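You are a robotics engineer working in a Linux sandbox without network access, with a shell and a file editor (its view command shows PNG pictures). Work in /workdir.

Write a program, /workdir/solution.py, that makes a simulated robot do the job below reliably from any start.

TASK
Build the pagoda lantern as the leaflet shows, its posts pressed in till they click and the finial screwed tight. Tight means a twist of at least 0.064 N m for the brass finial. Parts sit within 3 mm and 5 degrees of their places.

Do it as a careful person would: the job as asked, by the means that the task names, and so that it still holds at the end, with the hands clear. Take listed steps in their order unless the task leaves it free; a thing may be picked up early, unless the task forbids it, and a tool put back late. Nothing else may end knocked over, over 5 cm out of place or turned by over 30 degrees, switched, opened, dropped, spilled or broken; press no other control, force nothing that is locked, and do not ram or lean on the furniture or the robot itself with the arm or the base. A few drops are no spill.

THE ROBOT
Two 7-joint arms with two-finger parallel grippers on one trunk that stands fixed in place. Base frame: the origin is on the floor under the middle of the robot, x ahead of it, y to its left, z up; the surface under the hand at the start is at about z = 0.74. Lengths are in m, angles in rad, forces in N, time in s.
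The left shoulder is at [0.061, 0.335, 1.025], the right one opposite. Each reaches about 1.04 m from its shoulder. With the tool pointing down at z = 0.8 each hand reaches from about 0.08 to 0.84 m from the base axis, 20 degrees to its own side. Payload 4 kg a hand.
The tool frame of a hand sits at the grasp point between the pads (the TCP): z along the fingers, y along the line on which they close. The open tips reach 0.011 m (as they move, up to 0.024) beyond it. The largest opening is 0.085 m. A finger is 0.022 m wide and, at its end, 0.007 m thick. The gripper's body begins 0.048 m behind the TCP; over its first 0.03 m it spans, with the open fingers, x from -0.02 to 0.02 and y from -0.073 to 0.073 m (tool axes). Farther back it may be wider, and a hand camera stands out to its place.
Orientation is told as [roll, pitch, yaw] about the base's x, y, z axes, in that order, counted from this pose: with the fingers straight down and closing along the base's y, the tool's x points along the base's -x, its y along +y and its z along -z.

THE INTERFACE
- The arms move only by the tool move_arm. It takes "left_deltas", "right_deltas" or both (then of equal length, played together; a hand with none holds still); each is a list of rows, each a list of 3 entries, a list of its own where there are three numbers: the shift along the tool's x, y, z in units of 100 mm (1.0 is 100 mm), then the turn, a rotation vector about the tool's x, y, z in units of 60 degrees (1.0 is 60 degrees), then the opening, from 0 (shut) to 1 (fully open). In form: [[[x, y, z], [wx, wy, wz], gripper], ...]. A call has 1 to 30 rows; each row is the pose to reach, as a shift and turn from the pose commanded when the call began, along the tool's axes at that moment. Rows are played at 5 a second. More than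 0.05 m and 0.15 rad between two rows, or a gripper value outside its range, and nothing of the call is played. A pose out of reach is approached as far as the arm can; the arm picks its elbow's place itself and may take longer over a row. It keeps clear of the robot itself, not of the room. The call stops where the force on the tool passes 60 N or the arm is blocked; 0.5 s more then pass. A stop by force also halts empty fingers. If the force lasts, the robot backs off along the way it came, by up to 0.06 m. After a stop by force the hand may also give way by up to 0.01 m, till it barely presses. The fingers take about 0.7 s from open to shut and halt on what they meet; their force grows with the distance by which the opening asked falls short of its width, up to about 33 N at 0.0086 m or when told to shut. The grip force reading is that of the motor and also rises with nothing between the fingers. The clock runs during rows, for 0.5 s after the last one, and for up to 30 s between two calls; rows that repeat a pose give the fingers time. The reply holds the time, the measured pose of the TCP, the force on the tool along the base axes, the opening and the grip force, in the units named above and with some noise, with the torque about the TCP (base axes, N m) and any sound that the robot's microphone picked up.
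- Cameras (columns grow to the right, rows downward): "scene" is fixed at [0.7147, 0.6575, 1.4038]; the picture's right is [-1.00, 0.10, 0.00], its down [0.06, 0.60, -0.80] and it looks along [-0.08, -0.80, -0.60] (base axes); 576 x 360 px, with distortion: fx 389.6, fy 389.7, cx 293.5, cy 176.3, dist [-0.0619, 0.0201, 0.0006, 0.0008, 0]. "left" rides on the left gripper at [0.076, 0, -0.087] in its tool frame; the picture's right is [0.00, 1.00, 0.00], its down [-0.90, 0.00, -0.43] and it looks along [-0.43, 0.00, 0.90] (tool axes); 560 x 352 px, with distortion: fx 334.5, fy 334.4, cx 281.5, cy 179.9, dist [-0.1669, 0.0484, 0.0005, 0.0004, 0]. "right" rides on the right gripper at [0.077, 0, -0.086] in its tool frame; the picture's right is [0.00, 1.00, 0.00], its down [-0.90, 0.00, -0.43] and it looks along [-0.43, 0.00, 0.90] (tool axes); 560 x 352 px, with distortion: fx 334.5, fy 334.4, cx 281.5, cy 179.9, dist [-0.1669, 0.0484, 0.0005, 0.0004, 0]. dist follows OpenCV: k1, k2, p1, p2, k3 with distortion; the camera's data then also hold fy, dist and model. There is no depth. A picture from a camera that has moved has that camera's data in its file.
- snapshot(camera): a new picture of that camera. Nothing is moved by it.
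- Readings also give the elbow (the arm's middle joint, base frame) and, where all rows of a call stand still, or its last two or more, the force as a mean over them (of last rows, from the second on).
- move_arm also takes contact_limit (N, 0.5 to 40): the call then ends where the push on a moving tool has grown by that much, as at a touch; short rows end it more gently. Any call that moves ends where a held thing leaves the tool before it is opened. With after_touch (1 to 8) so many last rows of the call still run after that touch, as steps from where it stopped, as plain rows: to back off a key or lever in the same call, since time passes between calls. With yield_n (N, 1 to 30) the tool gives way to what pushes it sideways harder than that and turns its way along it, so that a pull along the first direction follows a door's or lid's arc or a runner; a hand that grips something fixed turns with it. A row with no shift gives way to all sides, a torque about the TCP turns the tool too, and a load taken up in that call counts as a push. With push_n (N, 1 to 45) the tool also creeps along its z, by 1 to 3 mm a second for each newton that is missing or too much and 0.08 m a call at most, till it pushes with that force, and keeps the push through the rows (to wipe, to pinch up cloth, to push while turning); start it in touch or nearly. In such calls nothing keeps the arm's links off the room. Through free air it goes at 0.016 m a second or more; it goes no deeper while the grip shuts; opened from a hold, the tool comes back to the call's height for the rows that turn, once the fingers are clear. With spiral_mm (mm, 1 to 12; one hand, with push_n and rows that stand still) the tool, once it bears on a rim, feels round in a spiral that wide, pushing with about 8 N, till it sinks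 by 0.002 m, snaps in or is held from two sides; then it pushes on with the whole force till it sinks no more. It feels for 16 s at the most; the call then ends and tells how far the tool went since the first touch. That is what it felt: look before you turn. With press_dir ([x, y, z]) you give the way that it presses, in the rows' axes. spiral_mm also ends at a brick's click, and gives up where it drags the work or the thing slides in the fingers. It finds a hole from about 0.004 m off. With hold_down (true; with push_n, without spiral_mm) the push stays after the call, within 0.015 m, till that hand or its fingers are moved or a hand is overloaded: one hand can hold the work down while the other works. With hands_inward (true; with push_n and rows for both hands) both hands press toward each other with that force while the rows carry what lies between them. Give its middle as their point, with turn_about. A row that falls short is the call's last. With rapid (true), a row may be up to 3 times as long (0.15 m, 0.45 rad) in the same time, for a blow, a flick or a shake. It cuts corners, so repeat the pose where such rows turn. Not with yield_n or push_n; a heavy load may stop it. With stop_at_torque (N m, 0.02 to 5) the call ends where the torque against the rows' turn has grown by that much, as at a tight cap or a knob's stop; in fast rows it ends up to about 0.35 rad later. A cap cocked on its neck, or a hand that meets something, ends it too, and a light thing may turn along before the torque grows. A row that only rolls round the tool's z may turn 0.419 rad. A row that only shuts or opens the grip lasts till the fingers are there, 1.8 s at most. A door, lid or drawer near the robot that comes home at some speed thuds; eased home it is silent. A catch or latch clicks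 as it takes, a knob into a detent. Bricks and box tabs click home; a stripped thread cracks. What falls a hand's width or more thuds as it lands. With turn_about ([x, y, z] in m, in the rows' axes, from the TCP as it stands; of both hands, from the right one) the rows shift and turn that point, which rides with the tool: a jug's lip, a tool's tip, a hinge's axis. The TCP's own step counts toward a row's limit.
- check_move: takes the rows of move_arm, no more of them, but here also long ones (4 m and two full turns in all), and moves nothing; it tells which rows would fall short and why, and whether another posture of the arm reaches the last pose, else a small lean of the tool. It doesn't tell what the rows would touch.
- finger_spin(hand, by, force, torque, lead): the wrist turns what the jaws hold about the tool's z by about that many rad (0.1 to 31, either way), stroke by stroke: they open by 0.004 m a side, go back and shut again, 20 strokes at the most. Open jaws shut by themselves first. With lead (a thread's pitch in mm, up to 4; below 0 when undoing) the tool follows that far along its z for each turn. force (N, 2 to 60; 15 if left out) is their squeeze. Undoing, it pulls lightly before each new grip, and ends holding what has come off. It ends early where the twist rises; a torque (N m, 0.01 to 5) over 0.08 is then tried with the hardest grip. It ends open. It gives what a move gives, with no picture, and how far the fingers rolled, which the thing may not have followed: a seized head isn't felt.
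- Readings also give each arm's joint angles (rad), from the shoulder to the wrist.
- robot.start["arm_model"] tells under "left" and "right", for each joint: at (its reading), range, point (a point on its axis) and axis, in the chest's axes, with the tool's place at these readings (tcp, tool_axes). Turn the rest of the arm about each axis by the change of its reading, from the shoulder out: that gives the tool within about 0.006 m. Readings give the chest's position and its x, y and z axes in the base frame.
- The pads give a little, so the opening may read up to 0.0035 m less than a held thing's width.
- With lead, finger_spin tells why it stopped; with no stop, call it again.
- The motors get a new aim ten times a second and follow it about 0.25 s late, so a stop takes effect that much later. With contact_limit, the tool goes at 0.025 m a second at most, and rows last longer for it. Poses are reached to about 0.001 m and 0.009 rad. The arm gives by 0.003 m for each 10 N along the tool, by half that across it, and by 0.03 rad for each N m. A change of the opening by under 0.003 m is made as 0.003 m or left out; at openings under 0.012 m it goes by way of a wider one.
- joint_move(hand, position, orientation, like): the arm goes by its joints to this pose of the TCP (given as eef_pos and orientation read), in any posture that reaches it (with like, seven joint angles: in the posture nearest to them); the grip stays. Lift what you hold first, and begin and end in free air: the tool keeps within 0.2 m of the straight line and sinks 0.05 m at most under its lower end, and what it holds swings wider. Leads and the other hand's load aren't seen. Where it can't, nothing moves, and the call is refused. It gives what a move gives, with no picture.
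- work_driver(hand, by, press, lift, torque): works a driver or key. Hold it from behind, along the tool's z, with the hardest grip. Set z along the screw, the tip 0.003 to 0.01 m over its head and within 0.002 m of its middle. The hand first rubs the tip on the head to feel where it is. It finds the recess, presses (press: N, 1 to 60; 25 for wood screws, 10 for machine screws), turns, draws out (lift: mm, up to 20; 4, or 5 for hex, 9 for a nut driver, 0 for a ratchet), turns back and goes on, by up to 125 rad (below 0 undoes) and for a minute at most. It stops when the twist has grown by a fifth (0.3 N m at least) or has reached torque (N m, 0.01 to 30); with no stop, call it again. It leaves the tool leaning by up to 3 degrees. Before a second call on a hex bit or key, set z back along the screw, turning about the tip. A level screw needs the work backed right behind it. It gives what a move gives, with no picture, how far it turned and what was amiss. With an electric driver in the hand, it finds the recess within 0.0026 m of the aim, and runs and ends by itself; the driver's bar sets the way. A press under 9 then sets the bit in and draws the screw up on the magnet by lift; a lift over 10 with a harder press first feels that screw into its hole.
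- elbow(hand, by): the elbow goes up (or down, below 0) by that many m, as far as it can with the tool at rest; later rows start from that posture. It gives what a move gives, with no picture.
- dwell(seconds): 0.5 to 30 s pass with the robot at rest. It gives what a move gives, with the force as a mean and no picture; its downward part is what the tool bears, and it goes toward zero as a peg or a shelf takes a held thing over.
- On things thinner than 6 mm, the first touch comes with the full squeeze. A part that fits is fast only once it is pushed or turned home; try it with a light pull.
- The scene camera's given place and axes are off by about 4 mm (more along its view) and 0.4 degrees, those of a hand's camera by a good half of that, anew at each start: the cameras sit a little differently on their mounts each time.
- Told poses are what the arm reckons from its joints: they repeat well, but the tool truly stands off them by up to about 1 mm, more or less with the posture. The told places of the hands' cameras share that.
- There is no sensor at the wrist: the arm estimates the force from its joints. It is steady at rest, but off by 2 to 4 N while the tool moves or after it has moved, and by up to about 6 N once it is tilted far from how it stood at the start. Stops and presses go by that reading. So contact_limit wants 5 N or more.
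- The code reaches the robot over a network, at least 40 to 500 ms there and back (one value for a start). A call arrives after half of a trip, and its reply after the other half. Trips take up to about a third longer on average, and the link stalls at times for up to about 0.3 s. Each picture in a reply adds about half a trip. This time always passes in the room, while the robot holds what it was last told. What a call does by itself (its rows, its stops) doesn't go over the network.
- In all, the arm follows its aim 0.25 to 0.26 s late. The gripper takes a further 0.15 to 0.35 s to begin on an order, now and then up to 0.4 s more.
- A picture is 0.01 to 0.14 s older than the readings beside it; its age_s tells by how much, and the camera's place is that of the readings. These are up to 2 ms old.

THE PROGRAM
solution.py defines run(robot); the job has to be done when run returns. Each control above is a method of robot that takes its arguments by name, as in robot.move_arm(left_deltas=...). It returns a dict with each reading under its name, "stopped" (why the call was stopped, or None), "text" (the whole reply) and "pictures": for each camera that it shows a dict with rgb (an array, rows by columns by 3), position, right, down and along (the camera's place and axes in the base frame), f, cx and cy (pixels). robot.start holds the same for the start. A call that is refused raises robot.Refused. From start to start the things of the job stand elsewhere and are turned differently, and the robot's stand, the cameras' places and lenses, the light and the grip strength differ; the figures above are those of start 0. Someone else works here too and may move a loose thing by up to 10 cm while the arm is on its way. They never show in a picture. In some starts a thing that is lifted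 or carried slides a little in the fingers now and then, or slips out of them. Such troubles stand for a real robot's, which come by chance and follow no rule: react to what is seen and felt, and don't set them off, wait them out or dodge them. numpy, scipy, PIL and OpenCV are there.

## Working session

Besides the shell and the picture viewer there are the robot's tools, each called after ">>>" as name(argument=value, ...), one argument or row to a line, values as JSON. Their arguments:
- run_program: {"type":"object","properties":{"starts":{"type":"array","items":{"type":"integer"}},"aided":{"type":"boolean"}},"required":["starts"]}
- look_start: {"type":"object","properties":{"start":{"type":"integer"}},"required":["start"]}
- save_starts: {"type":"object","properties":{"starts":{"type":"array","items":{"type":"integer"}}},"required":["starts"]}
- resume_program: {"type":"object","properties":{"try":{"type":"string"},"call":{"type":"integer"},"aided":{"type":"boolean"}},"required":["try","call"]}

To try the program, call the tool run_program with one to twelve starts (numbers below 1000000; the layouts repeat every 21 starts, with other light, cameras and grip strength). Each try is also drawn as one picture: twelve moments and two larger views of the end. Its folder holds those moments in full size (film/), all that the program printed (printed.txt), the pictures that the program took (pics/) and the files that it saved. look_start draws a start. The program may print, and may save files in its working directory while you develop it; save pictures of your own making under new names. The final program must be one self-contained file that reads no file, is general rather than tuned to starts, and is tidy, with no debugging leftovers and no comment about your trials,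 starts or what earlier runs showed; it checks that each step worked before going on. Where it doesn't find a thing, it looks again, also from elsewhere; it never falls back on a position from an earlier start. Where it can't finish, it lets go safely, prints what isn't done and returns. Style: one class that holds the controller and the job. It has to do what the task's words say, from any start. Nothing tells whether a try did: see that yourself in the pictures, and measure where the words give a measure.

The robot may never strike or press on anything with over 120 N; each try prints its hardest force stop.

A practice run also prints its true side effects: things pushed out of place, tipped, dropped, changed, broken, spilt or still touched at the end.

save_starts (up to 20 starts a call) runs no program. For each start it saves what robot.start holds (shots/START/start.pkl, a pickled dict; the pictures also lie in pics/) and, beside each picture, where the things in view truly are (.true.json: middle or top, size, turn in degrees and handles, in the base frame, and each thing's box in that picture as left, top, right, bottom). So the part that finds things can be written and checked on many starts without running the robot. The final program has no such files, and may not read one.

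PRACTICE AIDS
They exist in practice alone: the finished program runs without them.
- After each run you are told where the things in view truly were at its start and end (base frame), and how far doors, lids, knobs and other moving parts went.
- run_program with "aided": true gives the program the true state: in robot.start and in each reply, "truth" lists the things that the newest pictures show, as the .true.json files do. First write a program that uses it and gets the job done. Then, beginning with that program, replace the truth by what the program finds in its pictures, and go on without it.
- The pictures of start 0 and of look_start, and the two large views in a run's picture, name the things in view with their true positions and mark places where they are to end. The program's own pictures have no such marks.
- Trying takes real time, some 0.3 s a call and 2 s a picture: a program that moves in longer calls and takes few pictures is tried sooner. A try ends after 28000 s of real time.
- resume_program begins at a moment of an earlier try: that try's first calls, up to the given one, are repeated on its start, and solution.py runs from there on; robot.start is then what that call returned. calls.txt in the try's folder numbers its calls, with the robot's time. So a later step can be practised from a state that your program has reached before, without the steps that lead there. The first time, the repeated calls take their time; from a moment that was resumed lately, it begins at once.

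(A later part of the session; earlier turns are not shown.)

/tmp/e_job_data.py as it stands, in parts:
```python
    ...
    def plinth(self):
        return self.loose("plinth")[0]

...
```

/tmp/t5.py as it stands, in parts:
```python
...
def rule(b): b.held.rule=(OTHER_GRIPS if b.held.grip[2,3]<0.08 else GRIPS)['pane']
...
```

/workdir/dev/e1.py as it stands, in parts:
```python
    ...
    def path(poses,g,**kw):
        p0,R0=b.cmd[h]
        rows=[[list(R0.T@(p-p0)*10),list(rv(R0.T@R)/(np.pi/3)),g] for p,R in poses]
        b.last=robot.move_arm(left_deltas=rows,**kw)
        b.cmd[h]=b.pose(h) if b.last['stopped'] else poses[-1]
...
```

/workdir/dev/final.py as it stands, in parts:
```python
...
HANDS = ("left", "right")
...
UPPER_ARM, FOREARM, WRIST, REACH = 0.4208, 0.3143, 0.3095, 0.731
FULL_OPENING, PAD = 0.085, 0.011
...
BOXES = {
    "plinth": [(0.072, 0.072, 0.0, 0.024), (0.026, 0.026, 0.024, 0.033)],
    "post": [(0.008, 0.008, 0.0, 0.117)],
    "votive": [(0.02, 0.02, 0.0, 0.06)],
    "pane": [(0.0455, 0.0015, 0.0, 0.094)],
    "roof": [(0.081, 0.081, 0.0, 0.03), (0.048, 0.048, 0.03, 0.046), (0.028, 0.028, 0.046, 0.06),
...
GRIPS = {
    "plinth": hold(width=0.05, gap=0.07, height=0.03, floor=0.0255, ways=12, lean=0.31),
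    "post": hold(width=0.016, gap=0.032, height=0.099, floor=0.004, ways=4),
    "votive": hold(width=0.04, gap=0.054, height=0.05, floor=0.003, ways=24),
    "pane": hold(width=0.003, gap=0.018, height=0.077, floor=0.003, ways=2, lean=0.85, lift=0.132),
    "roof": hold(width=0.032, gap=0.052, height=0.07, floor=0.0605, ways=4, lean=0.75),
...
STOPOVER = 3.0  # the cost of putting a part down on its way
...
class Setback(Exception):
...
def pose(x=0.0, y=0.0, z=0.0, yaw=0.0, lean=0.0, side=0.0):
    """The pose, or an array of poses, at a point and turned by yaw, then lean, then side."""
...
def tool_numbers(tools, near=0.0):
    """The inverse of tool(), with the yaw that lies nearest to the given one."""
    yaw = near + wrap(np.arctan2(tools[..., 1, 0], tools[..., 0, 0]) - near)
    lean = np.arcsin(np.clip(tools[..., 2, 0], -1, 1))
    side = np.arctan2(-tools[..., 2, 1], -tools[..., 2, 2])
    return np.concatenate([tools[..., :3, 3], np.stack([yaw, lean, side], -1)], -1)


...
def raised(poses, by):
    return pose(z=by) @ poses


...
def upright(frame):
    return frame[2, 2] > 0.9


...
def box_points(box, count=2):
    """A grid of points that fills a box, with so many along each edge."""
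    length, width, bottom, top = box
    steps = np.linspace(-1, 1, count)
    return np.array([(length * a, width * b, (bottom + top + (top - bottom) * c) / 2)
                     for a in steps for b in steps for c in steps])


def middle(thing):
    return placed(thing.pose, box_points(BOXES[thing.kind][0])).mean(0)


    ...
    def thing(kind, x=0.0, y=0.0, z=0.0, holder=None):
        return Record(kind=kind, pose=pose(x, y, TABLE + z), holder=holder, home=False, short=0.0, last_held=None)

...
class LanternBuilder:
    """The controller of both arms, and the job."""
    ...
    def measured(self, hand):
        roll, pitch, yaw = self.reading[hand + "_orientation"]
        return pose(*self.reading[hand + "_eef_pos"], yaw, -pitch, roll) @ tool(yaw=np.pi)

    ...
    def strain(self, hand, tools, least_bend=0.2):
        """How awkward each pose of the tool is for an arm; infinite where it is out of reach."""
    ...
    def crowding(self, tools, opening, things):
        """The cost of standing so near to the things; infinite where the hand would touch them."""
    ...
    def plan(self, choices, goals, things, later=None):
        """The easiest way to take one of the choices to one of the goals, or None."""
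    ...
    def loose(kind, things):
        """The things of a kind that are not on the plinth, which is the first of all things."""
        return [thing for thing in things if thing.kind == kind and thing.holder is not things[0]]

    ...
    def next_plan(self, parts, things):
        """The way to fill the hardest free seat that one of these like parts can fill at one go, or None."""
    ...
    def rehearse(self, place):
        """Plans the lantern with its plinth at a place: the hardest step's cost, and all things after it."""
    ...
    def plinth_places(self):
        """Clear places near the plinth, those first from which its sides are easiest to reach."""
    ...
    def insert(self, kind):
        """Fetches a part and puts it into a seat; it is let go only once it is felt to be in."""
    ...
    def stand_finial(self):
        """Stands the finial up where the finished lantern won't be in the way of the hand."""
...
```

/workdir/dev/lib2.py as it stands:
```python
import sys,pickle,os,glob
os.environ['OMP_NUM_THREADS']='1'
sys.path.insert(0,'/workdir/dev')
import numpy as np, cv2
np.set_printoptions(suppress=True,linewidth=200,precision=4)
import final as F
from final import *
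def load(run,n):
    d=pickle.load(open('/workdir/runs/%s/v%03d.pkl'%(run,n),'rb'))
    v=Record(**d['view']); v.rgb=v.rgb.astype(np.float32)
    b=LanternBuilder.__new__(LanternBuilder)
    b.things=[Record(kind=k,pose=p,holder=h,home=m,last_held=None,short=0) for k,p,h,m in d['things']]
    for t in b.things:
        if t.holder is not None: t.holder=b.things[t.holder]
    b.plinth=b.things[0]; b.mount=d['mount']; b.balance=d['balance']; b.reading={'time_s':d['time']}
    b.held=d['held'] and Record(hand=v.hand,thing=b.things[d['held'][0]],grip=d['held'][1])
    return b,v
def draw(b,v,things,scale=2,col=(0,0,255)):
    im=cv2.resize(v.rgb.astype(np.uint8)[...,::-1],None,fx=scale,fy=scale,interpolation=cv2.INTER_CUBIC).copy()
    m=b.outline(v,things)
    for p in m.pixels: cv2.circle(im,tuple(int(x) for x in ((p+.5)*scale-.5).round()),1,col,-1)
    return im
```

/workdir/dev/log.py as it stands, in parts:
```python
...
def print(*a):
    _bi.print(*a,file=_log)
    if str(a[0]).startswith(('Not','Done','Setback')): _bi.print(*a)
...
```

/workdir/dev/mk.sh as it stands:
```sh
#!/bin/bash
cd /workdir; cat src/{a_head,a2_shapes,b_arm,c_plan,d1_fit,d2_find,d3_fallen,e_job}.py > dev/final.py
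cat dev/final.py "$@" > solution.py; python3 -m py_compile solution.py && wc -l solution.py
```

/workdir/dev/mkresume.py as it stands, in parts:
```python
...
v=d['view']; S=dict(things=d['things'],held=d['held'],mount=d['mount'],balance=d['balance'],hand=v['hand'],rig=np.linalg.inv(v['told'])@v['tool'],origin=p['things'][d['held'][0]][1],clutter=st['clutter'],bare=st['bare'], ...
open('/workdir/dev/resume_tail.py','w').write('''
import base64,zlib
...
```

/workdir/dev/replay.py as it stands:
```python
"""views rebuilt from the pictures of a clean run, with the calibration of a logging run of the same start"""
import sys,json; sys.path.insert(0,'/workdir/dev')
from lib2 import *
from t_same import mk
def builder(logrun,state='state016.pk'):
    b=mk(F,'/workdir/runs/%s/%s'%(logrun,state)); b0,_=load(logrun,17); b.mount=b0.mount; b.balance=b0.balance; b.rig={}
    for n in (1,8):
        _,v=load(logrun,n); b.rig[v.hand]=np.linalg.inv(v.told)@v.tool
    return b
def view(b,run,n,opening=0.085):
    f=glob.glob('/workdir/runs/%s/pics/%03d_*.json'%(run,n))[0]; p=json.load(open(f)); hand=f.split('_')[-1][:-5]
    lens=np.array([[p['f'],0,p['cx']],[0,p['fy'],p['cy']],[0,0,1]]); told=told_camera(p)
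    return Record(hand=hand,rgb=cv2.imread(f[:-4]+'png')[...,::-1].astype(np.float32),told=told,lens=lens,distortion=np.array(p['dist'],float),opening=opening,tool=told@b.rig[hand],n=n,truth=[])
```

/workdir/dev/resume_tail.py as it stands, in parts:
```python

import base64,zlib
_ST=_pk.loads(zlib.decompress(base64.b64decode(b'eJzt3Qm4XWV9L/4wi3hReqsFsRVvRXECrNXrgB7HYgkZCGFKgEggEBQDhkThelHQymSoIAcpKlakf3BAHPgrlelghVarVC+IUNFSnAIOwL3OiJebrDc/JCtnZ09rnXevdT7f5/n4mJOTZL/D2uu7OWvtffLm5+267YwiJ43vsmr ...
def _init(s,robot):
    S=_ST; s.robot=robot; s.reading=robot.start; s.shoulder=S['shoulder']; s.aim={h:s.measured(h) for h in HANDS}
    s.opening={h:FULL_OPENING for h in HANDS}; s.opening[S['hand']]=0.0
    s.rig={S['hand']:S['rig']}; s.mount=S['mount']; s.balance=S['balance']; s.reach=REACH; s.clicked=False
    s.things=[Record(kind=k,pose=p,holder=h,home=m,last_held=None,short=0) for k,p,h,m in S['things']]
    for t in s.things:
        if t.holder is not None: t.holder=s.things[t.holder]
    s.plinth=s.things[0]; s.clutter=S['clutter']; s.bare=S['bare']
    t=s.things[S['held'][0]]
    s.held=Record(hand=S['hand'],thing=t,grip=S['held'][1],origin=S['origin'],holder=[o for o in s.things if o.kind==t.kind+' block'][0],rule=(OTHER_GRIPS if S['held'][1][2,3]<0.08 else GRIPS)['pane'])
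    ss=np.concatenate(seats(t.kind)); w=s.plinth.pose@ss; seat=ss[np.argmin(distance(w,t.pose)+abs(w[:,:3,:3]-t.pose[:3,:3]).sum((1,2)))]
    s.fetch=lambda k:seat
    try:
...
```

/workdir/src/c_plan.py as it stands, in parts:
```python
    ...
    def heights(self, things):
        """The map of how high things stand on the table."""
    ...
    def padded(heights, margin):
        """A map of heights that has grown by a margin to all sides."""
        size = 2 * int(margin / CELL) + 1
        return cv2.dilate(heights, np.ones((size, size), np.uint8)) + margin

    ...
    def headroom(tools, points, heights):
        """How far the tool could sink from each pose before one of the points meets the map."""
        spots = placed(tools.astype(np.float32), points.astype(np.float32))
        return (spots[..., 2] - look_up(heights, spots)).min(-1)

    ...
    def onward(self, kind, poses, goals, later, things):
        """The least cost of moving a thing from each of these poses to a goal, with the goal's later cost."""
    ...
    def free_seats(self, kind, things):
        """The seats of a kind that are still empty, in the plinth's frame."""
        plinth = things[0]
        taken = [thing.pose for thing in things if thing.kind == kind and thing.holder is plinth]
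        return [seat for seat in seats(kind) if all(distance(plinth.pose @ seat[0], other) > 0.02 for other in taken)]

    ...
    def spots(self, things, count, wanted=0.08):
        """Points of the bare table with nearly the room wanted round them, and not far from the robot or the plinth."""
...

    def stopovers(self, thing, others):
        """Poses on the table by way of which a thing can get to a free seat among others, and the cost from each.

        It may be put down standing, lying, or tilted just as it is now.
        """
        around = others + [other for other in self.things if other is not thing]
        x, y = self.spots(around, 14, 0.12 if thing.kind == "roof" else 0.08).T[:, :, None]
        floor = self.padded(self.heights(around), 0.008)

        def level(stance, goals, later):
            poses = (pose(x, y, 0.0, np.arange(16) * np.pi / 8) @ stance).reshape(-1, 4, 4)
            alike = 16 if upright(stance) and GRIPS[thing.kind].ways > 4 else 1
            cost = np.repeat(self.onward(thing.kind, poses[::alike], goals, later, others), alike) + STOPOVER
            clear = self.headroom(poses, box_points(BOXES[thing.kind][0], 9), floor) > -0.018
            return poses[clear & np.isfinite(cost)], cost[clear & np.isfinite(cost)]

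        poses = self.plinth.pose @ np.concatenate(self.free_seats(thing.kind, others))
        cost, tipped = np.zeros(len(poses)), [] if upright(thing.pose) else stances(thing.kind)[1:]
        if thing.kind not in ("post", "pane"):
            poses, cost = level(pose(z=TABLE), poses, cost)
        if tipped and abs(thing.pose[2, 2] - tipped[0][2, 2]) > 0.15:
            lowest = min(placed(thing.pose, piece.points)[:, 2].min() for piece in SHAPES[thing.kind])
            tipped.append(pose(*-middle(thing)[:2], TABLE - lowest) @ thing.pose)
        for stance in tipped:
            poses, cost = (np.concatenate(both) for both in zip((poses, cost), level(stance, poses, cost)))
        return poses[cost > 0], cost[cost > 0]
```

```bash
cd /workdir; cat > dev/t_stand.py <<'E'
"""dry run of stand_finial and of the plans that follow, on stored first states"""
import sys,time,io,contextlib; sys.path.insert(0,'/workdir/dev')
from t_tipdown import *
from multiprocessing import Pool
def one(f):
    b=mk(F,f); log=[]; t0=time.process_time()
    def take(p):
        log.append('%s%s %.1f%s'%(p.thing.kind[:3],p.hand[0].upper(),p.cost,' ends' if p.rule.by_ends else '')); b.held=Record(hand=p.hand,thing=p.thing,grip=p.grip); p.thing.holder=None; return True
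    def down(g): b.held.thing.pose=g; b.held=None
    b.take=take; b.set_down=down
    if b.rehearse(b.plinth.pose)[0]>=4.5:
        for place in b.plinth_places()[:25]:
            if b.plan([b.plinth],place[None],b.things) and b.rehearse(place)[0]<4: b.plinth.pose=place; log.append('plinth'); break
    b.stand_finial(); fin=b.things[5]
    h,things=b.rehearse(b.plinth.pose)
    ok={}
    for kind in ('votive','roof'):
        p=b.next_plan(b.loose(kind,b.things),b.things); ok[kind]=p and round(p.cost,1)
    p=b.next_plan([things[5]],things)
    return f.split('/')[-2],log,middle(fin).round(2),'up %.1f'%fin.pose[2,2],'hardest %.1f'%h,ok,'finial',p and round(p.cost,1),'cpu %.0f'%(time.process_time()-t0)
if __name__=='__main__':
    fs={}
    for f in sorted(glob.glob('/workdir/runs/0[345]*/state016.pk')): fs[int(f.split('_start')[1].split('/')[0])%21]=f
    with Pool(2) as p:
        for k,r in zip(sorted(fs),p.imap(one,[fs[k] for k in sorted(fs)])): print(k,*r,flush=True)
E
python3 dev/t_stand.py
```

```text
0 050_start168 ['finR 10.7'] [ 0.6  -0.19  0.76] up 1.0 hardest 3.1 {'votive': np.float64(1.1), 'roof': np.float64(0.3)} finial 0.1 cpu 8
1 050_start169 ['finL 12.7', 'finL 9.0'] [0.75 0.24 0.76] up 1.0 hardest 0.1 {'votive': np.float64(0.2), 'roof': np.float64(0.3)} finial 0.0 cpu 14
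2 050_start170 ['finR 14.3', 'finR 14.3', 'finR 13.2', 'finR 13.2', 'finR 13.2', 'finR 13.2'] [ 0.6  -0.34  0.75] up 0.1 hardest 2.5 {'votive': np.float64(0.0), 'roof': np.float64(0.2)} finial None cpu 32
3 050_start171 ['finR 13.3', 'finR 12.4', 'finR 12.4', 'finR 12.4', 'finR 12.4', 'finR 12.4'] [ 0.56 -0.12  0.75] up 0.1 hardest 0.2 {'votive': np.float64(0.0), 'roof': np.float64(0.3)} finial None cpu 27
4 050_start172 ['plinth', 'finR 9.9'] [ 0.56 -0.02  0.76] up 1.0 hardest 2.6 {'votive': np.float64(0.0), 'roof': np.float64(0.5)} finial 0.6 cpu 16
5 050_start173 ['finR 13.9', 'finL 9.5'] [ 0.59 -0.25  0.76] up 1.0 hardest 4.2 {'votive': np.float64(0.0), 'roof': np.float64(0.4)} finial 0.4 cpu 13
6 052_start174 ['finL 9.8'] [0.75 0.39 0.76] up 1.0 hardest 0.3 {'votive': np.float64(0.0), 'roof': np.float64(0.7)} finial 0.0 cpu 10
7 052_start175 ['finL 17.0', 'finR 12.3', 'finL 11.4'] [0.75 0.36 0.76] up 1.0 hardest 3.1 {'votive': np.float64(0.0), 'roof': np.float64(0.5)} finial 0.0 cpu 14
8 035_start134 ['plinth', 'finR 9.5'] [ 0.63 -0.18  0.76] up 1.0 hardest 1.3 {'votive': np.float64(0.2), 'roof': np.float64(0.6)} finial 0.5 cpu 14
9 041_start9 ['finL 13.5', 'finR 11.9', 'finR 11.9', 'finR 11.9', 'finR 11.9', 'finR 11.9'] [0.61 0.13 0.75] up 0.1 hardest 0.2 {'votive': np.float64(0.0), 'roof': np.float64(0.3)} finial None cpu 26
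10 035_start136 ['finL 11.4'] [0.7  0.26 0.76] up 1.0 hardest 0.5 {'votive': np.float64(0.0), 'roof': np.float64(0.2)} finial 0.2 cpu 11
11 037_start11 ['finL 15.6', 'finL 13.1', 'finL 13.1', 'finL 13.1', 'finL 13.1', 'finL 13.1'] [ 0.68 -0.11  0.75] up 0.1 hardest 1.1 {'votive': np.float64(1.0), 'roof': np.float64(0.6)} finial None cpu 18
12 031_start96 ['finR 12.8', 'finL 9.6'] [0.8  0.26 0.76] up 1.0 hardest 1.1 {'votive': np.float64(0.5), 'roof': np.float64(0.5)} finial 0.1 cpu 10
13 052_start181 ['finL 12.5'] [0.7  0.21 0.76] up 1.0 hardest 0.2 {'votive': np.float64(0.2), 'roof': np.float64(0.1)} finial 0.2 cpu 9
14 042_start140 ['plinth', 'finL 9.0'] [0.78 0.33 0.76] up 1.0 hardest 2.8 {'votive': np.float64(0.6), 'roof': np.float64(0.7)} finial 0.1 cpu 16
15 050_start162 ['finL 10.6'] [0.73 0.41 0.76] up 1.0 hardest 1.4 {'votive': np.float64(0.0), 'roof': np.float64(0.8)} finial 0.0 cpu 7
16 050_start163 ['finR 13.9', 'finL 10.3'] [0.73 0.09 0.76] up 1.0 hardest 0.1 {'votive': np.float64(0.5), 'roof': np.float64(0.1)} finial 0.1 cpu 15
17 052_start185 ['finR 15.2', 'finR 13.3', 'finL 9.1'] [0.73 0.24 0.76] up 1.0 hardest 1.6 {'votive': np.float64(0.0), 'roof': np.float64(0.1)} finial 0.0 cpu 13
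18 050_start165 ['finL 14.7', 'finR 12.9', 'finR 12.5', 'finR 12.5', 'finR 12.5', 'finR 12.5'] [0.54 0.17 0.75] up 0.1 hardest 0.5 {'votive': np.float64(1.0), 'roof': np.float64(0.0)} finial None cpu 23
19 050_start166 ['plinth', 'finR 15.8'] [ 0.59 -0.26  0.76] up 1.0 hardest 0.3 {'votive': np.float64(1.9), 'roof': np.float64(0.9)} finial 0.3 cpu 13
20 050_start167 ['plinth', 'finL 116.2 ends', 'finL 13.9', 'finL 9.8'] [0.77 0.31 0.76] up 1.0 hardest 3.9 {'votive': np.float64(0.2), 'roof': np.float64(1.0)} finial 0.7 cpu 17
```

```bash
cd /workdir; grep -n -A22 "def clear_finial" dev/src_052/e_job.py; grep -n -A24 "def stopovers" dev/src_052/c_plan.py; python3 - <<'E'
p='src/c_plan.py'; s=open(p).read()
a=s.index('    def stopovers(self')
s=s[:a]+'''    def stopovers(self, thing, others):
        """Poses on the table by way of which a thing can get to a free seat among others, and the cost from each.

        It may be put down standing, lying, or tilted just as it is now; only standing does it wait for the others.
        """
        present = [other for other in self.things if other is not thing]
        x, y = self.spots(present + others, 14, 0.12 if thing.kind == "roof" else 0.08).T[:, :, None]
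        floor = self.padded(self.heights(present + others), 0.008)

        def level(stance, goals, later):
            poses = (pose(x, y, 0.0, np.arange(16) * np.pi / 8) @ stance).reshape(-1, 4, 4)
            alike = 16 if upright(stance) and GRIPS[thing.kind].ways > 4 else 1
            cost = self.onward(thing.kind, poses[::alike], goals, later, others if upright(stance) else present)
            cost = np.repeat(cost, alike) + STOPOVER
            clear = self.headroom(poses, box_points(BOXES[thing.kind][0], 9), floor) > -0.018
            return poses[clear & np.isfinite(cost)], cost[clear & np.isfinite(cost)]

'''+s[s.index('        poses = self.plinth.pose @ np.concatenate(self.free_seats(thing.kind, others))'):]
open(p,'w').write(s)
E
dev/mk.sh; python3 dev/t_stand.py
```

```text
237:    def clear_finial(self):
238-        """Lays the finial aside beforehand if the finished lantern would be in the way of the hand."""
239-        finial = self.loose("finial", self.things)[0]
240-        later = [thing for thing in self.rehearse(self.plinth.pose)[1] if thing.kind != "finial"]
241-        for _ in range(3):
242-            stopovers, cost = self.stopovers(finial, self.plinth.pose @ seats("finial")[0], later)
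243-            waiting = self.plan([finial], stopovers, later, cost)
244-            now = self.plan([finial], stopovers, self.things, cost)
245-            if now is None or (waiting and waiting.cost < now.cost + 1):
246-                return
247-            self.put_aside(finial, stopovers, cost)
248-
249-    def active_hand(self):
250-        return max(HANDS, key=lambda hand: distance(self.aim[hand], self.rest_pose(hand)))
251-
252-    def finish_post(self, post):
253-        """Presses a post in till it clicks."""
254-        self.press(post, (15, 25, 35, 45))
255-        if not self.clicked:
256-            raise Setback("a post doesn't click")
257-
258-    def finish_pane(self, pane):
259-        """Checks a pane, and pushes it down its grooves if it was let go above its seat."""
237:    def stopovers(self, thing, goals, others):
238-        """Poses on the table by way of which a thing can get to the goals among others, and the cost from each."""
239-        around = others + [other for other in self.things if other is not thing]
240-        x, y = self.spots(around).T[:, :, None]
241-        floor = self.padded(self.heights(around), 0.008)
242-
243-        def spread(stance):
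244-            poses = (pose(x, y, 0.0, np.arange(16) * np.pi / 8) @ stance).reshape(-1, 4, 4)
245-            return poses, self.headroom(poses, box_points(BOXES[thing.kind][0], 9), floor) > -0.018
246-
247-        def usable(poses, clear, cost):
248-            keep = clear & np.isfinite(cost)
249-            return poses[keep], cost[keep] + STOPOVER
250-
251-        poses, cost = goals, np.zeros(len(goals))
252-        if thing.kind not in ("post", "pane"):
253-            standing, clear = spread(pose(z=TABLE))
254-            alike = 16 if GRIPS[thing.kind].ways > 4 else 1
255-            onward = np.repeat(self.onward(thing.kind, standing[::alike], poses, cost, others), alike)
256-            poses, cost = usable(standing, clear, onward)
257-        if not upright(thing.pose):
258-            lying, clear = spread(stances(thing.kind)[-1])
259-            lying, further = usable(lying, clear, self.onward(thing.kind, lying, poses, cost, others))
260-            poses, cost = np.concatenate([poses, lying]), np.concatenate([cost, further])
261-        return poses[cost > 0], cost[cost > 0]
1515 solution.py
0 050_start168 ['finR 10.7'] [ 0.6  -0.19  0.76] up 1.0 hardest 3.1 {'votive': np.float64(1.1), 'roof': np.float64(0.3)} finial 0.1 cpu 13
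1 050_start169 ['finL 12.6', 'finL 9.0'] [0.75 0.24 0.76] up 1.0 hardest 0.1 {'votive': np.float64(0.2), 'roof': np.float64(0.3)} finial 0.0 cpu 15
2 050_start170 ['finR 18.5', 'finR 12.5'] [0.76 0.13 0.76] up 1.0 hardest 2.5 {'votive': np.float64(0.0), 'roof': np.float64(0.2)} finial 0.2 cpu 14
3 050_start171 ['finR 13.4'] [ 0.55 -0.12  0.76] up 1.0 hardest 0.2 {'votive': np.float64(0.0), 'roof': np.float64(0.3)} finial 1.7 cpu 10
4 050_start172 ['plinth', 'finR 9.9'] [ 0.56 -0.02  0.76] up 1.0 hardest 2.6 {'votive': np.float64(0.0), 'roof': np.float64(0.5)} finial 0.6 cpu 18
5 050_start173 ['finR 13.0', 'finL 9.4'] [ 0.59 -0.25  0.76] up 1.0 hardest 4.2 {'votive': np.float64(0.0), 'roof': np.float64(0.4)} finial 0.4 cpu 11
6 052_start174 ['finL 9.8'] [0.75 0.39 0.76] up 1.0 hardest 0.3 {'votive': np.float64(0.0), 'roof': np.float64(0.7)} finial 0.0 cpu 8
7 052_start175 ['finL 17.1', 'finL 8.9'] [0.75 0.36 0.76] up 1.0 hardest 3.1 {'votive': np.float64(0.0), 'roof': np.float64(0.5)} finial 0.0 cpu 11
8 035_start134 ['plinth', 'finR 9.5'] [ 0.63 -0.18  0.76] up 1.0 hardest 1.3 {'votive': np.float64(0.2), 'roof': np.float64(0.6)} finial 0.5 cpu 9
9 041_start9 ['finL 13.9', 'finL 9.0'] [0.72 0.25 0.76] up 1.0 hardest 0.2 {'votive': np.float64(0.0), 'roof': np.float64(0.3)} finial 0.0 cpu 13
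10 035_start136 ['finL 11.4'] [0.7  0.26 0.76] up 1.0 hardest 0.5 {'votive': np.float64(0.0), 'roof': np.float64(0.2)} finial 0.2 cpu 7
11 037_start11 ['finL 16.1'] [0.75 0.3  0.76] up 1.0 hardest 1.1 {'votive': np.float64(1.0), 'roof': np.float64(0.6)} finial 0.0 cpu 8
12 031_start96 ['finR 12.9', 'finL 9.6'] [0.8  0.26 0.76] up 1.0 hardest 1.1 {'votive': np.float64(0.5), 'roof': np.float64(0.5)} finial 0.1 cpu 11
13 052_start181 ['finL 12.5'] [0.7  0.21 0.76] up 1.0 hardest 0.2 {'votive': np.float64(0.2), 'roof': np.float64(0.1)} finial 0.2 cpu 10
14 042_start140 ['plinth', 'finL 9.0'] [0.78 0.33 0.76] up 1.0 hardest 2.8 {'votive': np.float64(0.6), 'roof': np.float64(0.7)} finial 0.1 cpu 15
15 050_start162 ['finL 10.6'] [0.73 0.41 0.76] up 1.0 hardest 1.4 {'votive': np.float64(0.0), 'roof': np.float64(0.8)} finial 0.0 cpu 10
16 050_start163 ['finR 13.6', 'finR 8.8'] [0.77 0.17 0.76] up 1.0 hardest 0.1 {'votive': np.float64(0.5), 'roof': np.float64(0.1)} finial 0.1 cpu 11
17 052_start185 ['finR 20.9', 'finL 9.0'] [0.73 0.24 0.76] up 1.0 hardest 1.6 {'votive': np.float64(0.0), 'roof': np.float64(0.1)} finial 0.0 cpu 16
18 050_start165 ['finR 18.3', 'finL 11.5'] [0.54 0.14 0.76] up 1.0 hardest 0.5 {'votive': np.float64(1.0), 'roof': np.float64(0.0)} finial 0.0 cpu 11
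19 050_start166 ['plinth', 'finR 15.8'] [ 0.59 -0.26  0.76] up 1.0 hardest 0.3 {'votive': np.float64(1.9), 'roof': np.float64(0.9)} finial 0.3 cpu 14
20 050_start167 ['plinth', 'finL 116.4 ends', 'finL 9.7'] [0.77 0.31 0.76] up 1.0 hardest 3.9 {'votive': np.float64(0.2), 'roof': np.float64(1.0)} finial 0.7 cpu 16
```

```bash
cd /workdir; cat runs/*/printed.txt | grep Setback | sort | uniq -c | sort -rn | head -30; grep -h "press post" runs/0[345]*/log.txt | awk '{print int($5*2)/2,$6}' | sort -n | uniq -c; grep -h "take finial" runs/050_start167/log.txt runs/050_start170/log.txt runs/052_start185/log.txt runs/050_start165/log.txt
```

```text
     56 Setback: the hands can't bring the post to its place
     36 Setback: the post slipped out of the fingers
     35 Setback: the pane is not to be seen
     25 Setback: the hands can't bring the votive to its place
     25 Setback: the finial slipped out of the fingers
     21 Setback: the votive slipped out of the fingers
     20 Setback: the hands can't bring the finial to its place
     16 Setback: the post is not to be seen
     15 Setback: the roof is not to be seen
     15 Setback: the pane slipped out of the fingers
     13 Setback the pane slipped out of the fingers
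     12 Setback the votive slipped out of the fingers
     12 Setback the roof slipped out of the fingers
     12 Setback the post slipped out of the fingers
     11 Setback: the finial is no longer where it was
      9 Setback: the post is no longer where it was
      7 Setback: the hands can't bring the pane to its place
      6 Setback: the roof slipped out of the fingers
      6 Setback: the pane is not in its place
      6 Setback: the left hand was stopped on its way
      6 Setback: something is in the way of the post
      4 Setback: the votive is no longer where it was
      4 Setback: the post is not in its place
      4 Setback: the post doesn't go into its place
      4 Setback: the hands can't bring the roof to its place
      3 Setback: the plinth is no longer where it was
      3 Setback: the finial is not to be seen
      2 Setback end of experiment
      1 Setback: the right hand was stopped on its way
      1 Setback: the pane doesn't go into its place
      2 -1 True
     15 -0.5 True
    141 0 True
     23 0.5 True
      5 1 True
      1 1.5 True
      1 2 True
 471.8 take finial right True cost 12.1 [0.622, -0.04, 0.769, -0.412, -0.37, -0.0] op 0.0269 cpu 82
 656.3 take finial left True cost 1.0 [0.601, -0.008, 0.77, -0.616, 0.3, -0.0] op 0.0258 cpu 98
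 121.0 take finial right True cost 14.3 [0.815, 0.001, 0.769, 0.575, 0.43, -0.0] op 0.0267 cpu 34
 503.7 take finial right True cost 9.6 [0.708, -0.3, 0.769, 1.53, -0.57, -0.0] op 0.0265 cpu 59
 527.1 take finial right True cost 0.0 [0.767, -0.308, 0.77, 0.112, 0.2, 0.0] op 0.0267 cpu 59
 125.6 take finial right True cost 15.2 [0.791, -0.058, 0.769, 1.227, 0.43, -0.0] op 0.0267 cpu 37
 582.7 take finial right True cost 8.9 [0.581, -0.309, 0.769, 1.134, -0.57, -0.0] op 0.0265 cpu 60
 661.1 take finial right True cost 0.2 [0.661, -0.261, 0.769, -0.495, 0.2, 0.0] op 0.0260 cpu 73
 128.5 take finial left True cost 14.7 [0.771, -0.134, 0.768, -1.072, 0.63, -0.0] op 0.0267 cpu 45
 568.4 take finial right True cost 8.9 [0.67, -0.215, 0.769, -1.153, -0.57, -0.0] op 0.0265 cpu 71
 592.9 take finial right True cost 0.0 [0.732, -0.225, 0.77, 0.331, 0.2, -0.0] op 0.0260 cpu 71
```

```bash
cd /workdir; cat > /tmp/t7.py <<'E'
import sys; sys.path.insert(0,'/workdir/dev')
from t_tipdown import *
for r in ('050_start170','052_start175','052_start185','050_start165','037_start11','050_start171'):
    b=mk(F,'/workdir/runs/%s/state016.pk'%r); print(r,middle(b.things[5]).round(3))
    def take(p):
        T=p.thing.pose@p.grip; b.p=p
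        print('   take',p.hand,'cost %.1f'%p.cost,tool_numbers(T).round(2),'strain %.1f %.1f'%(b.strain(p.hand,T),b.strain(p.hand,raised(T,.06))),'crowd',b.crowding(T[None],p.rule.gap,p.others))
        b.held=Record(hand=p.hand,thing=p.thing,grip=p.grip); return True
    def down(g):
        p=b.p; T=g@p.grip; p.thing.pose=g
        print('   down up %.1f'%g[2,2],tool_numbers(T).round(2),'strain %.1f %.1f'%(b.strain(p.hand,T),b.strain(p.hand,raised(T,.06))),'crowd',b.crowding(T[None],p.rule.gap,p.others)); b.held=None
    b.take=take; b.set_down=down; b.stand_finial()
E
python3 /tmp/t7.py
```

```text
050_start170 [0.817 0.001 0.753]
   take right cost 18.5 [ 0.82  0.    0.77  0.56  0.43 -0.  ] strain 0.5 0.7 crowd [0.]
   down up 0.1 [ 0.6  -0.34  0.77  1.96  0.43 -0.  ] strain 1.4 1.4 crowd [1.]
   take right cost 12.5 [ 0.6  -0.34  0.77  1.84 -0.56 -0.21] strain 6.2 6.0 crowd [0.]
   down up 1.0 [ 0.76  0.11  0.77  1.4   0.9  -0.  ] strain 3.2 3.1 crowd [0.]
052_start175 [0.791 0.242 0.753]
   take left cost 17.1 [ 0.79  0.24  0.77  1.23  0.53 -0.  ] strain 2.2 4.9 crowd [0.]
   down up 0.1 [ 0.55  0.03  0.77 -1.57  0.53 -0.  ] strain 1.7 1.4 crowd [0.]
   take left cost 8.9 [ 0.55  0.02  0.77 -1.57 -0.57 -0.  ] strain 2.6 2.6 crowd [0.]
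   down up 1.0 [ 0.74  0.38  0.77 -1.18  0.9   0.  ] strain 3.3 3.3 crowd [0.]
052_start185 [ 0.791 -0.057  0.753]
   take right cost 20.9 [ 0.79 -0.06  0.77 -1.89 -0.23  0.18] strain 5.0 5.2 crowd [0.]
   down up 0.1 [ 0.56 -0.29  0.77  0.02 -0.23  0.18] strain 3.8 3.8 crowd [0.]
   take left cost 9.0 [ 0.55 -0.29  0.77  0.    0.87 -0.  ] strain 3.0 2.9 crowd [0.]
   down up 1.0 [ 0.73  0.25  0.77  1.57 -0.6  -0.  ] strain 3.0 3.0 crowd [0.]
050_start165 [ 0.773 -0.139  0.753]
   take right cost 18.3 [ 0.77 -0.14  0.77 -1.08  0.53 -0.  ] strain 2.1 2.3 crowd [0.]
   down up 0.1 [ 0.76 -0.08  0.77  1.57  0.53 -0.  ] strain 1.6 1.7 crowd [0.]
   take left cost 11.5 [ 0.76 -0.07  0.77 -1.57  0.97  0.  ] strain 6.1 4.4 crowd [1.]
   down up 1.0 [ 0.54  0.13  0.77 -1.96 -0.5  -0.  ] strain 2.3 2.3 crowd [0.]
037_start11 [0.764 0.174 0.753]
   take left cost 16.1 [ 0.77  0.18  0.77  1.04 -0.36 -0.19] strain 5.3 5.5 crowd [2.]
   down up 1.0 [ 0.74  0.32  0.77 -1.35  1.1  -0.  ] strain 4.8 4.7 crowd [1.]
050_start171 [ 0.739 -0.04   0.753]
   take right cost 13.4 [ 0.74 -0.05  0.77 -1.9  -0.47 -0.  ] strain 2.6 2.6 crowd [0.]
   down up 1.0 [ 0.55 -0.11  0.77 -1.18  1.   -0.  ] strain 4.2 4.1 crowd [2.]
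```

```bash
cd /workdir; cat > dev/mkresume2.py <<'E'
"""usage: mkresume2.py logrun 'python lines that set up s' [nbuild]  -> dev/resume_tail.py ; first state of a logging run, nothing held"""
import sys,base64,zlib; sys.path.insert(0,'/workdir/dev')
from replay import *
b=builder(sys.argv[1])
S=dict(things=[(t.kind,t.pose,None if t.holder is None else [o is t.holder for o in b.things].index(True),t.home) for t in b.things],mount=b.mount,balance=b.balance,rig=b.rig,clutter=b.clutter,bare=b.bare,shoulder=b.shoulder)
open('/workdir/dev/resume_tail.py','w').write('''
import base64,zlib
_ST=_pk.loads(zlib.decompress(base64.b64decode(%r)))
def _init(s,robot):
    S=_ST; s.robot=robot; s.reading=robot.start; s.shoulder=S['shoulder']; s.aim={h:s.measured(h) for h in HANDS}
    s.opening={h:min(max(s.reading[h+'_opening'],0.0),FULL_OPENING) for h in HANDS}
    s.rig=S['rig']; s.mount=S['mount']; s.balance=S['balance']; s.reach=REACH; s.clicked=False; s.held=None
    s.things=[Record(kind=k,pose=p,holder=h,home=m,last_held=None,short=0) for k,p,h,m in S['things']]
    for t in s.things:
        if t.holder is not None: t.holder=s.things[t.holder]
    s.plinth=s.things[0]; s.clutter=S['clutter']; s.bare=S['bare']
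    %s
LanternBuilder.__init__=_init
'''%(base64.b64encode(zlib.compress(pickle.dumps(S))),sys.argv[2].replace('\n','\n    ')))
E
sed -n 40,52p runs/051_start185/calls.txt | tr '\n' ';'; echo; sed -n 42,56p runs/051_start175/calls.txt | tr '\n' ';'; echo;  sed -n 44,112p runs/051_start174/calls.txt | tr '\n' ';'
python3 dev/mkresume2.py 052_start185 's.things[5].last_held=middle(s.things[5])[:2]'; dev/mk.sh dev/log.py dev/resume_tail.py
```

```text
40 120.6 s move_arm;41 120.7 s snapshot;42 121.8 s move_arm;43 124.2 s move_arm;44 125.9 s move_arm;45 126.1 s snapshot;46 128.1 s move_arm;47 132.6 s move_arm;48 134.7 s move_arm;49 134.8 s snapshot;50 137.6 s move_arm;51 137.7 s snapshot;52 141.1 s move_arm;
42 127.0 s move_arm;43 128.8 s move_arm;44 128.9 s snapshot;45 129.9 s move_arm;46 132.9 s move_arm;47 134.7 s move_arm;48 134.9 s snapshot;49 138.5 s move_arm;50 142.6 s move_arm;51 144.8 s move_arm;52 144.9 s snapshot;53 147.7 s move_arm;54 147.8 s snapshot;55 151.2 s move_arm;56 151.3 s snapshot;
44 131.2 s move_arm;45 132.9 s move_arm;46 133.1 s snapshot;47 137.7 s move_arm;48 138.8 s move_arm;49 139.8 s move_arm;50 140.9 s move_arm;51 141.9 s move_arm;52 144.1 s move_arm;53 145.8 s move_arm;54 147.2 s move_arm;55 157.4 s move_arm;56 159.3 s move_arm;57 161.1 s move_arm;58 161.3 s snapshot;59 162.7 s move_arm;60 165.2 s move_arm;61 167.1 s move_arm;62 167.2 s snapshot;63 170.6 s move_arm;64 170.8 s snapshot;65 172.1 s move_arm;66 173.1 s move_arm;67 174.2 s move_arm;68 175.2 s move_arm;69 177.5 s move_arm;70 179.2 s move_arm;71 180.6 s move_arm;72 182.7 s move_arm;73 184.3 s move_arm;74 187.1 s move_arm;75 188.9 s move_arm;76 190.8 s move_arm;77 192.5 s move_arm;78 196.2 s move_arm;79 198.0 s move_arm;80 198.2 s snapshot;81 199.7 s move_arm;82 202.3 s move_arm;83 204.2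 s move_arm;84 204.3 s snapshot;85 208.8 s move_arm;86 209.0 s snapshot;87 210.2 s move_arm;88 211.3 s move_arm;89 212.3 s move_arm;90 213.4 s move_arm;91 215.7 s move_arm;92 217.4 s move_arm;93 218.8 s move_arm;94 220.7 s move_arm;95 222.5 s move_arm;96 225.0 s move_arm;97 226.9 s move_arm;98 228.7 s move_arm;99 230.4 s move_arm;100 234.4 s move_arm;101 236.1 s move_arm;102 236.2 s snapshot;103 237.7 s move_arm;104 240.1 s move_arm;105 242.0 s move_arm;106 242.2 s snapshot;107 245.5 s move_arm;108 245.6 s snapshot;109 246.8 s move_arm;110 250.5 s move_arm;111 252.8 s move_arm;112 253.0 s snapshot;1598 solution.py
```

>>> resume_program(
  try="051_start185",
  call=46,
  aided=true,
)

```text
start 185: the program ran to its end; ended at 1195 s after 458 calls; force stops 0; side effects: none; picture: runs/059_start185/film.png
truly, at the start (base frame, m): lantern plinth middle [0.644, -0.01, 0.756], turned -90.0 degrees; fretwork pane middle [0.588, 0.27, 0.793], turned -3.0 degrees; fretwork pane middle [0.585, 0.22, 0.793], turned -3.0 degrees; fretwork pane middle [0.582, 0.17, 0.793], turned -3.0 degrees; fretwork pane middle [0.579, 0.12, 0.793], turned -3.0 degrees; pink votive middle [0.695, 0.154, 0.77], turned -117.0 degrees; pagoda roof middle [0.772, -0.205, 0.784], turned -85.0 degrees; grooved post middle [0.582, -0.147, 0.808], turned -104.0 degrees; grooved post middle [0.567, -0.205, 0.808], turned -104.0 degrees; grooved post middle [0.626, -0.22, 0.808], turned -104.0 degrees; grooved post middle [0.64, -0.161, 0.808], turned -104.0 degrees; brass finial middle [0.791, -0.057, 0.754], turned -110.0 degrees; pane block middle [0.584, 0.195, 0.753], turned -93.0 degrees; post block middle [0.604, -0.183, 0.751], turned -104.0 degrees; drip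 pan middle [0.61, -0.438, 0.765], turned -90.0 degrees; drip pan middle [0.61, -0.525, 0.765], turned -90.0 degrees
truly, at the end (base frame, m): lantern plinth middle [0.644, -0.01, 0.756], turned -90.0 degrees; fretwork pane middle [0.644, -0.06, 0.811], turned 0.0 degrees; pagoda roof middle [0.644, -0.01, 0.904], turned -89.0 degrees; grooved post middle [0.594, -0.06, 0.811], turned -89.0 degrees; grooved post middle [0.694, -0.06, 0.811], turned -91.0 degrees; brass finial middle [0.644, -0.01, 0.959], turned 55.0 degrees; drip pan middle [0.61, -0.438, 0.765], turned -90.0 degrees; drip pan middle [0.61, -0.525, 0.765], turned -90.0 degrees; drip pan middle [0.688, -0.481, 0.765], turned -90.0 degrees; drip pan middle [0.61, -0.612, 0.765], turned -90.0 degrees; drip pan middle [0.688, -0.569, 0.765], turned -90.0 degrees; peg board middle [0.7, -0.525, 0.753], turned -90.0 degrees; pane block middle [0.583, 0.195, 0.753], turned -93.0 degrees; plain brass cup middle [0.785, -0.405, 0.771], turned -90.0 degrees; post block middle [0.603, -0.183, 0.751], turned -104.0 degrees
Setback: the finial is no longer where it was
Setback: the post slipped out of the fingers
Done: the lantern is built.
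```

```bash
cd /workdir; grep -v "  fit" runs/059_start185/log.txt | cut -c1-170 | head -70; grep -n "fit.*finial" runs/059_start185/log.txt | head -30
```

```text
 160.2 pin_down finial 0.92 up -0.55 [ 0.742 -0.111  0.754] err [0.3 0.3 0.2] tilt 125
 190.6 pin_down finial 0.88 up -0.56 [ 0.742 -0.111  0.754] err [ 0.4  0.3 -0.3] tilt 125
 190.6 map_table cpu 17
 190.6 bring_plinth_into_reach [ 0.644 -0.01   0.74 ] 0.00 cpu 20
 190.6 put_aside finial -> False [ 0.735 -0.096  0.765] up -0.56
 212.4 take roof right True cost 3.1 [0.77, -0.205, 0.826, 0.089, 0.2, -0.0] op 0.0320 cpu 24
 221.4 descend short 0.9 off [ 0.6 -0.4]
 221.4 lower roof short 0.9 [0.752, -0.274, 0.826, -0.006, 0.197, 0.0]
 224.6 put_aside roof -> True [ 0.754 -0.274  0.74 ] up 1.00
 247.8 take finial left True cost 18.9 [0.74, -0.108, 0.769, -1.069, 0.529, -0.0] op 0.0267 cpu 28
 255.6 descend short -0.8 off [ 0.3 -0.9]
 255.6 lower finial short -0.8 [0.554, -0.333, 0.769, -1.07, 0.527, -0.002]
 258.9 put_aside finial -> True [ 0.546 -0.32   0.766] up -0.56
Setback: the finial is no longer where it was
 312.6 map_table cpu 37
 312.6 bring_plinth_into_reach [ 0.644 -0.01   0.74 ] 0.00 cpu 39
 335.4 take finial right True cost 18.1 [0.55, -0.341, 0.767, -0.678, 0.029, -0.0] op 0.0260 cpu 41
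 348.3 descend short 0.5 off [0.1 0.2]
 348.3 lower finial short 0.5 [0.554, -0.335, 0.768, 2.032, 0.033, -0.003]
 351.6 put_aside finial -> True [ 0.561 -0.351  0.766] up -0.56
 375.1 take finial left True cost 13.8 [0.552, -0.332, 0.769, -1.105, 0.471, 0.0] op 0.0260 cpu 44
 385.2 descend short 3.5 off [ 0.4 -0.2]
 385.2 lower finial short 3.5 [0.729, 0.234, 0.77, -1.581, -0.225, -0.009]
 388.5 put_aside finial -> True [0.728 0.22  0.751] up 0.10
 401.3 take finial left True cost 9.1 [0.73, 0.25, 0.766, -1.584, 0.87, -0.0] op 0.0260 cpu 49
 415.2 descend short 0.9 off [0.7 0.3]
 415.2 lower finial short 0.9 [0.729, 0.254, 0.769, 1.582, -0.6, 0.01]
 418.3 put_aside finial -> True [0.728 0.242 0.74 ] up 1.00
 434.7 take post left True cost 0.2 [0.579, -0.146, 0.862, -0.24, 0.2, -0.0] op 0.0160 cpu 52
 438.4 call move_arm ['stopped in row 12 (left hand): the held thing left the tool; the commanded pose is now the measured one']
Setback: the post slipped out of the fingers
 472.2 map_table cpu 62
 499.1 push 15 F [-0.7, 0.6, 15.5]
 501.0 call move_arm ['heard: snap']
 501.0 push 25 F [-3.3, 1.2, 25.0]
 502.7 press post height 0.1 True
 514.1 take post left True cost 0.3 [0.563, -0.204, 0.862, -0.238, 0.3, -0.0] op 0.0160 cpu 65
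 523.0 descend short 9.5 off [ 0.6 -0.4]
 524.6 push 12 F [-3.7, 1.8, 11.6]
 527.1 call move_arm ['the left tool went since the first touch: [-0.0009, 0.0006, -0.0106]', 'heard: snap', 'stopped in row 3 (left hand): it sank and bears again, or is
 527.1 push 12 F [-0.8, 0.4, 2.8]
 527.1 lower post short -0.8 [0.689, 0.04, 0.864, 0.016, 0.33, -0.007]
 548.1 take post right True cost 0.2 [0.623, -0.219, 0.862, -0.243, 0.2, 0.0] op 0.0160 cpu 67
 555.8 descend short 9.0 off [0.1 0.3]
 557.5 push 12 F [-2.9, -1.8, 11.5]
 557.5 lower post short -0.5 [0.593, -0.06, 0.865, 0.016, 0.201, 0.0]
 569.3 push 15 F [0.7, -0.9, 14.8]
 571.1 call move_arm ['heard: snap']
 571.1 push 25 F [-4.9, -4.0, 25.4]
 572.8 press post height -0.0 True
 583.0 take post right True cost 0.2 [0.638, -0.16, 0.862, -0.247, 0.2, 0.0] op 0.0160 cpu 68
 590.1 descend short 0.4 off [ 0.3 -0.4]
 590.1 lower post short 0.4 [0.692, -0.061, 0.865, -0.021, 0.197, 0.0]
 602.3 call move_arm ['heard: snap']
 602.3 push 15 F [-4.4, -1.7, 15.1]
 603.8 press post height 0.4 True
 621.5 take votive left True cost 0.2 [0.693, 0.155, 0.802, -0.476, 0.1, -0.0] op 0.0400 cpu 69
 630.4 descend short -0.1 off [0.5 0.1]
 630.4 lower votive short -0.1 [0.642, -0.01, 0.826, 0.009, 0.093, -0.002]
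 658.1 take pane right True cost 1.5 [0.575, 0.121, 0.819, -0.054, 0.3, -0.0] op 0.0032 cpu 73
 673.6 descend short -0.4 off [0.5 0.7]
 673.6 lower pane short -0.4 [0.695, -0.014, 0.836, 1.573, 0.302, 0.0]
 697.4 take pane left True cost 0.2 [0.58, 0.17, 0.819, -0.055, 0.1, -0.0] op 0.0032 cpu 76
 708.8 descend short 102.5 off [-0.1 -0.3]
 710.4 push 6 F [-1.4, 0.2, 1.7]
 723.1 push 6 F [-4.0, 1.7, 3.3]
 725.1 descend short 0.9 off [-0.1 -0.3]
 725.1 lower pane short 0.9 [0.642, 0.039, 0.838, 0.002, 0.098, 0.002]
 739.6 take pane left True cost 0.5 [0.581, 0.22, 0.819, -0.056, 0.2, -0.0] op 0.0032 cpu 79
 754.7 descend short 0.8 off [-0.2  0. ]
17: 242.1   fit v15 finial q 0.96 d [-1.1  0.7  0. ] err [-0.7  1.  -0.3] tilt 125
18: 247.8   fit v16 finial q 0.83 d [-0.1 -0.2 -0. ] err [-0.6  0.7 -0.2] tilt 125
23: 277.6   fit v17 finial q 0.45 d [-0.7 -3.2  0. ] err [1.2 1.2 0.6] tilt 124
30: 312.6   fit v25 finial q 0.91 d [-10.1  -9.4   0. ] err [0.5 0.2 0.6] tilt 124
33: 329.7   fit v26 finial q 0.98 d [ 0.2 -0.9 -0. ] err [ 1.1 -0.2  0.6] tilt 124
34: 335.4   fit v27 finial q 0.85 d [ 0.5  0.  -0. ] err [ 1.7 -1.2  0.9] tilt 124
39: 369.5   fit v28 finial q 0.99 d [ 0.6 -0.5  0. ] err [-0.5  0.5  0.6] tilt 124
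40: 375.1   fit v29 finial q 0.62 d [-0.3  0.3 -0. ] err [-0.8 -0.1  2.5] tilt 124
45: 395.5   fit v30 finial q 0.96 d [ 1.4  1.9 -0. ] err [-0.3  0.9 -0.7] tilt 84
46: 401.3   fit v31 finial q 0.80 d [-0.5  0.6 -0. ] err [0.3 0.3 0.6] tilt 86
62: 472.2   fit v41 finial q 0.99 d [0.2 1.1 0. ] err [0.2 0.1 0. ] tilt 0
164: 845.2   fit v76 finial q 0.97 d [-0.9  0.2  0. ] err [-0.7  0.3  0. ] tilt 0
165: 850.7   fit v77 finial q 0.78 d [ 0.2  0.3 -0. ] err [-0.5  0.2 -0.1] tilt 0
167: 855.6   fit v78 finial q 0.87 d [ 0.8 -0.5  1.5] err [ 0.2 -0.4  2. ] tilt 0
168: 855.6   fit v78 finial q 0.81 d [-0.2 -0.1 -0. ] err [-0.8  0.   0.5] tilt 0
174: 876.1   fit v79 finial q 0.95 d [-0.4 -0.3 -0. ] err [-0.4 -0.1 -0. ] tilt 0
189:1188.5   fit v80 finial q 0.95 d [-0.6 -0.2 -0. ] err [-0.  -0.3  0.2] tilt 0
```

```bash
cd /workdir; cp -r src dev/src_060; dev/mk.sh dev/log.py
```

```text
1585 solution.py
```

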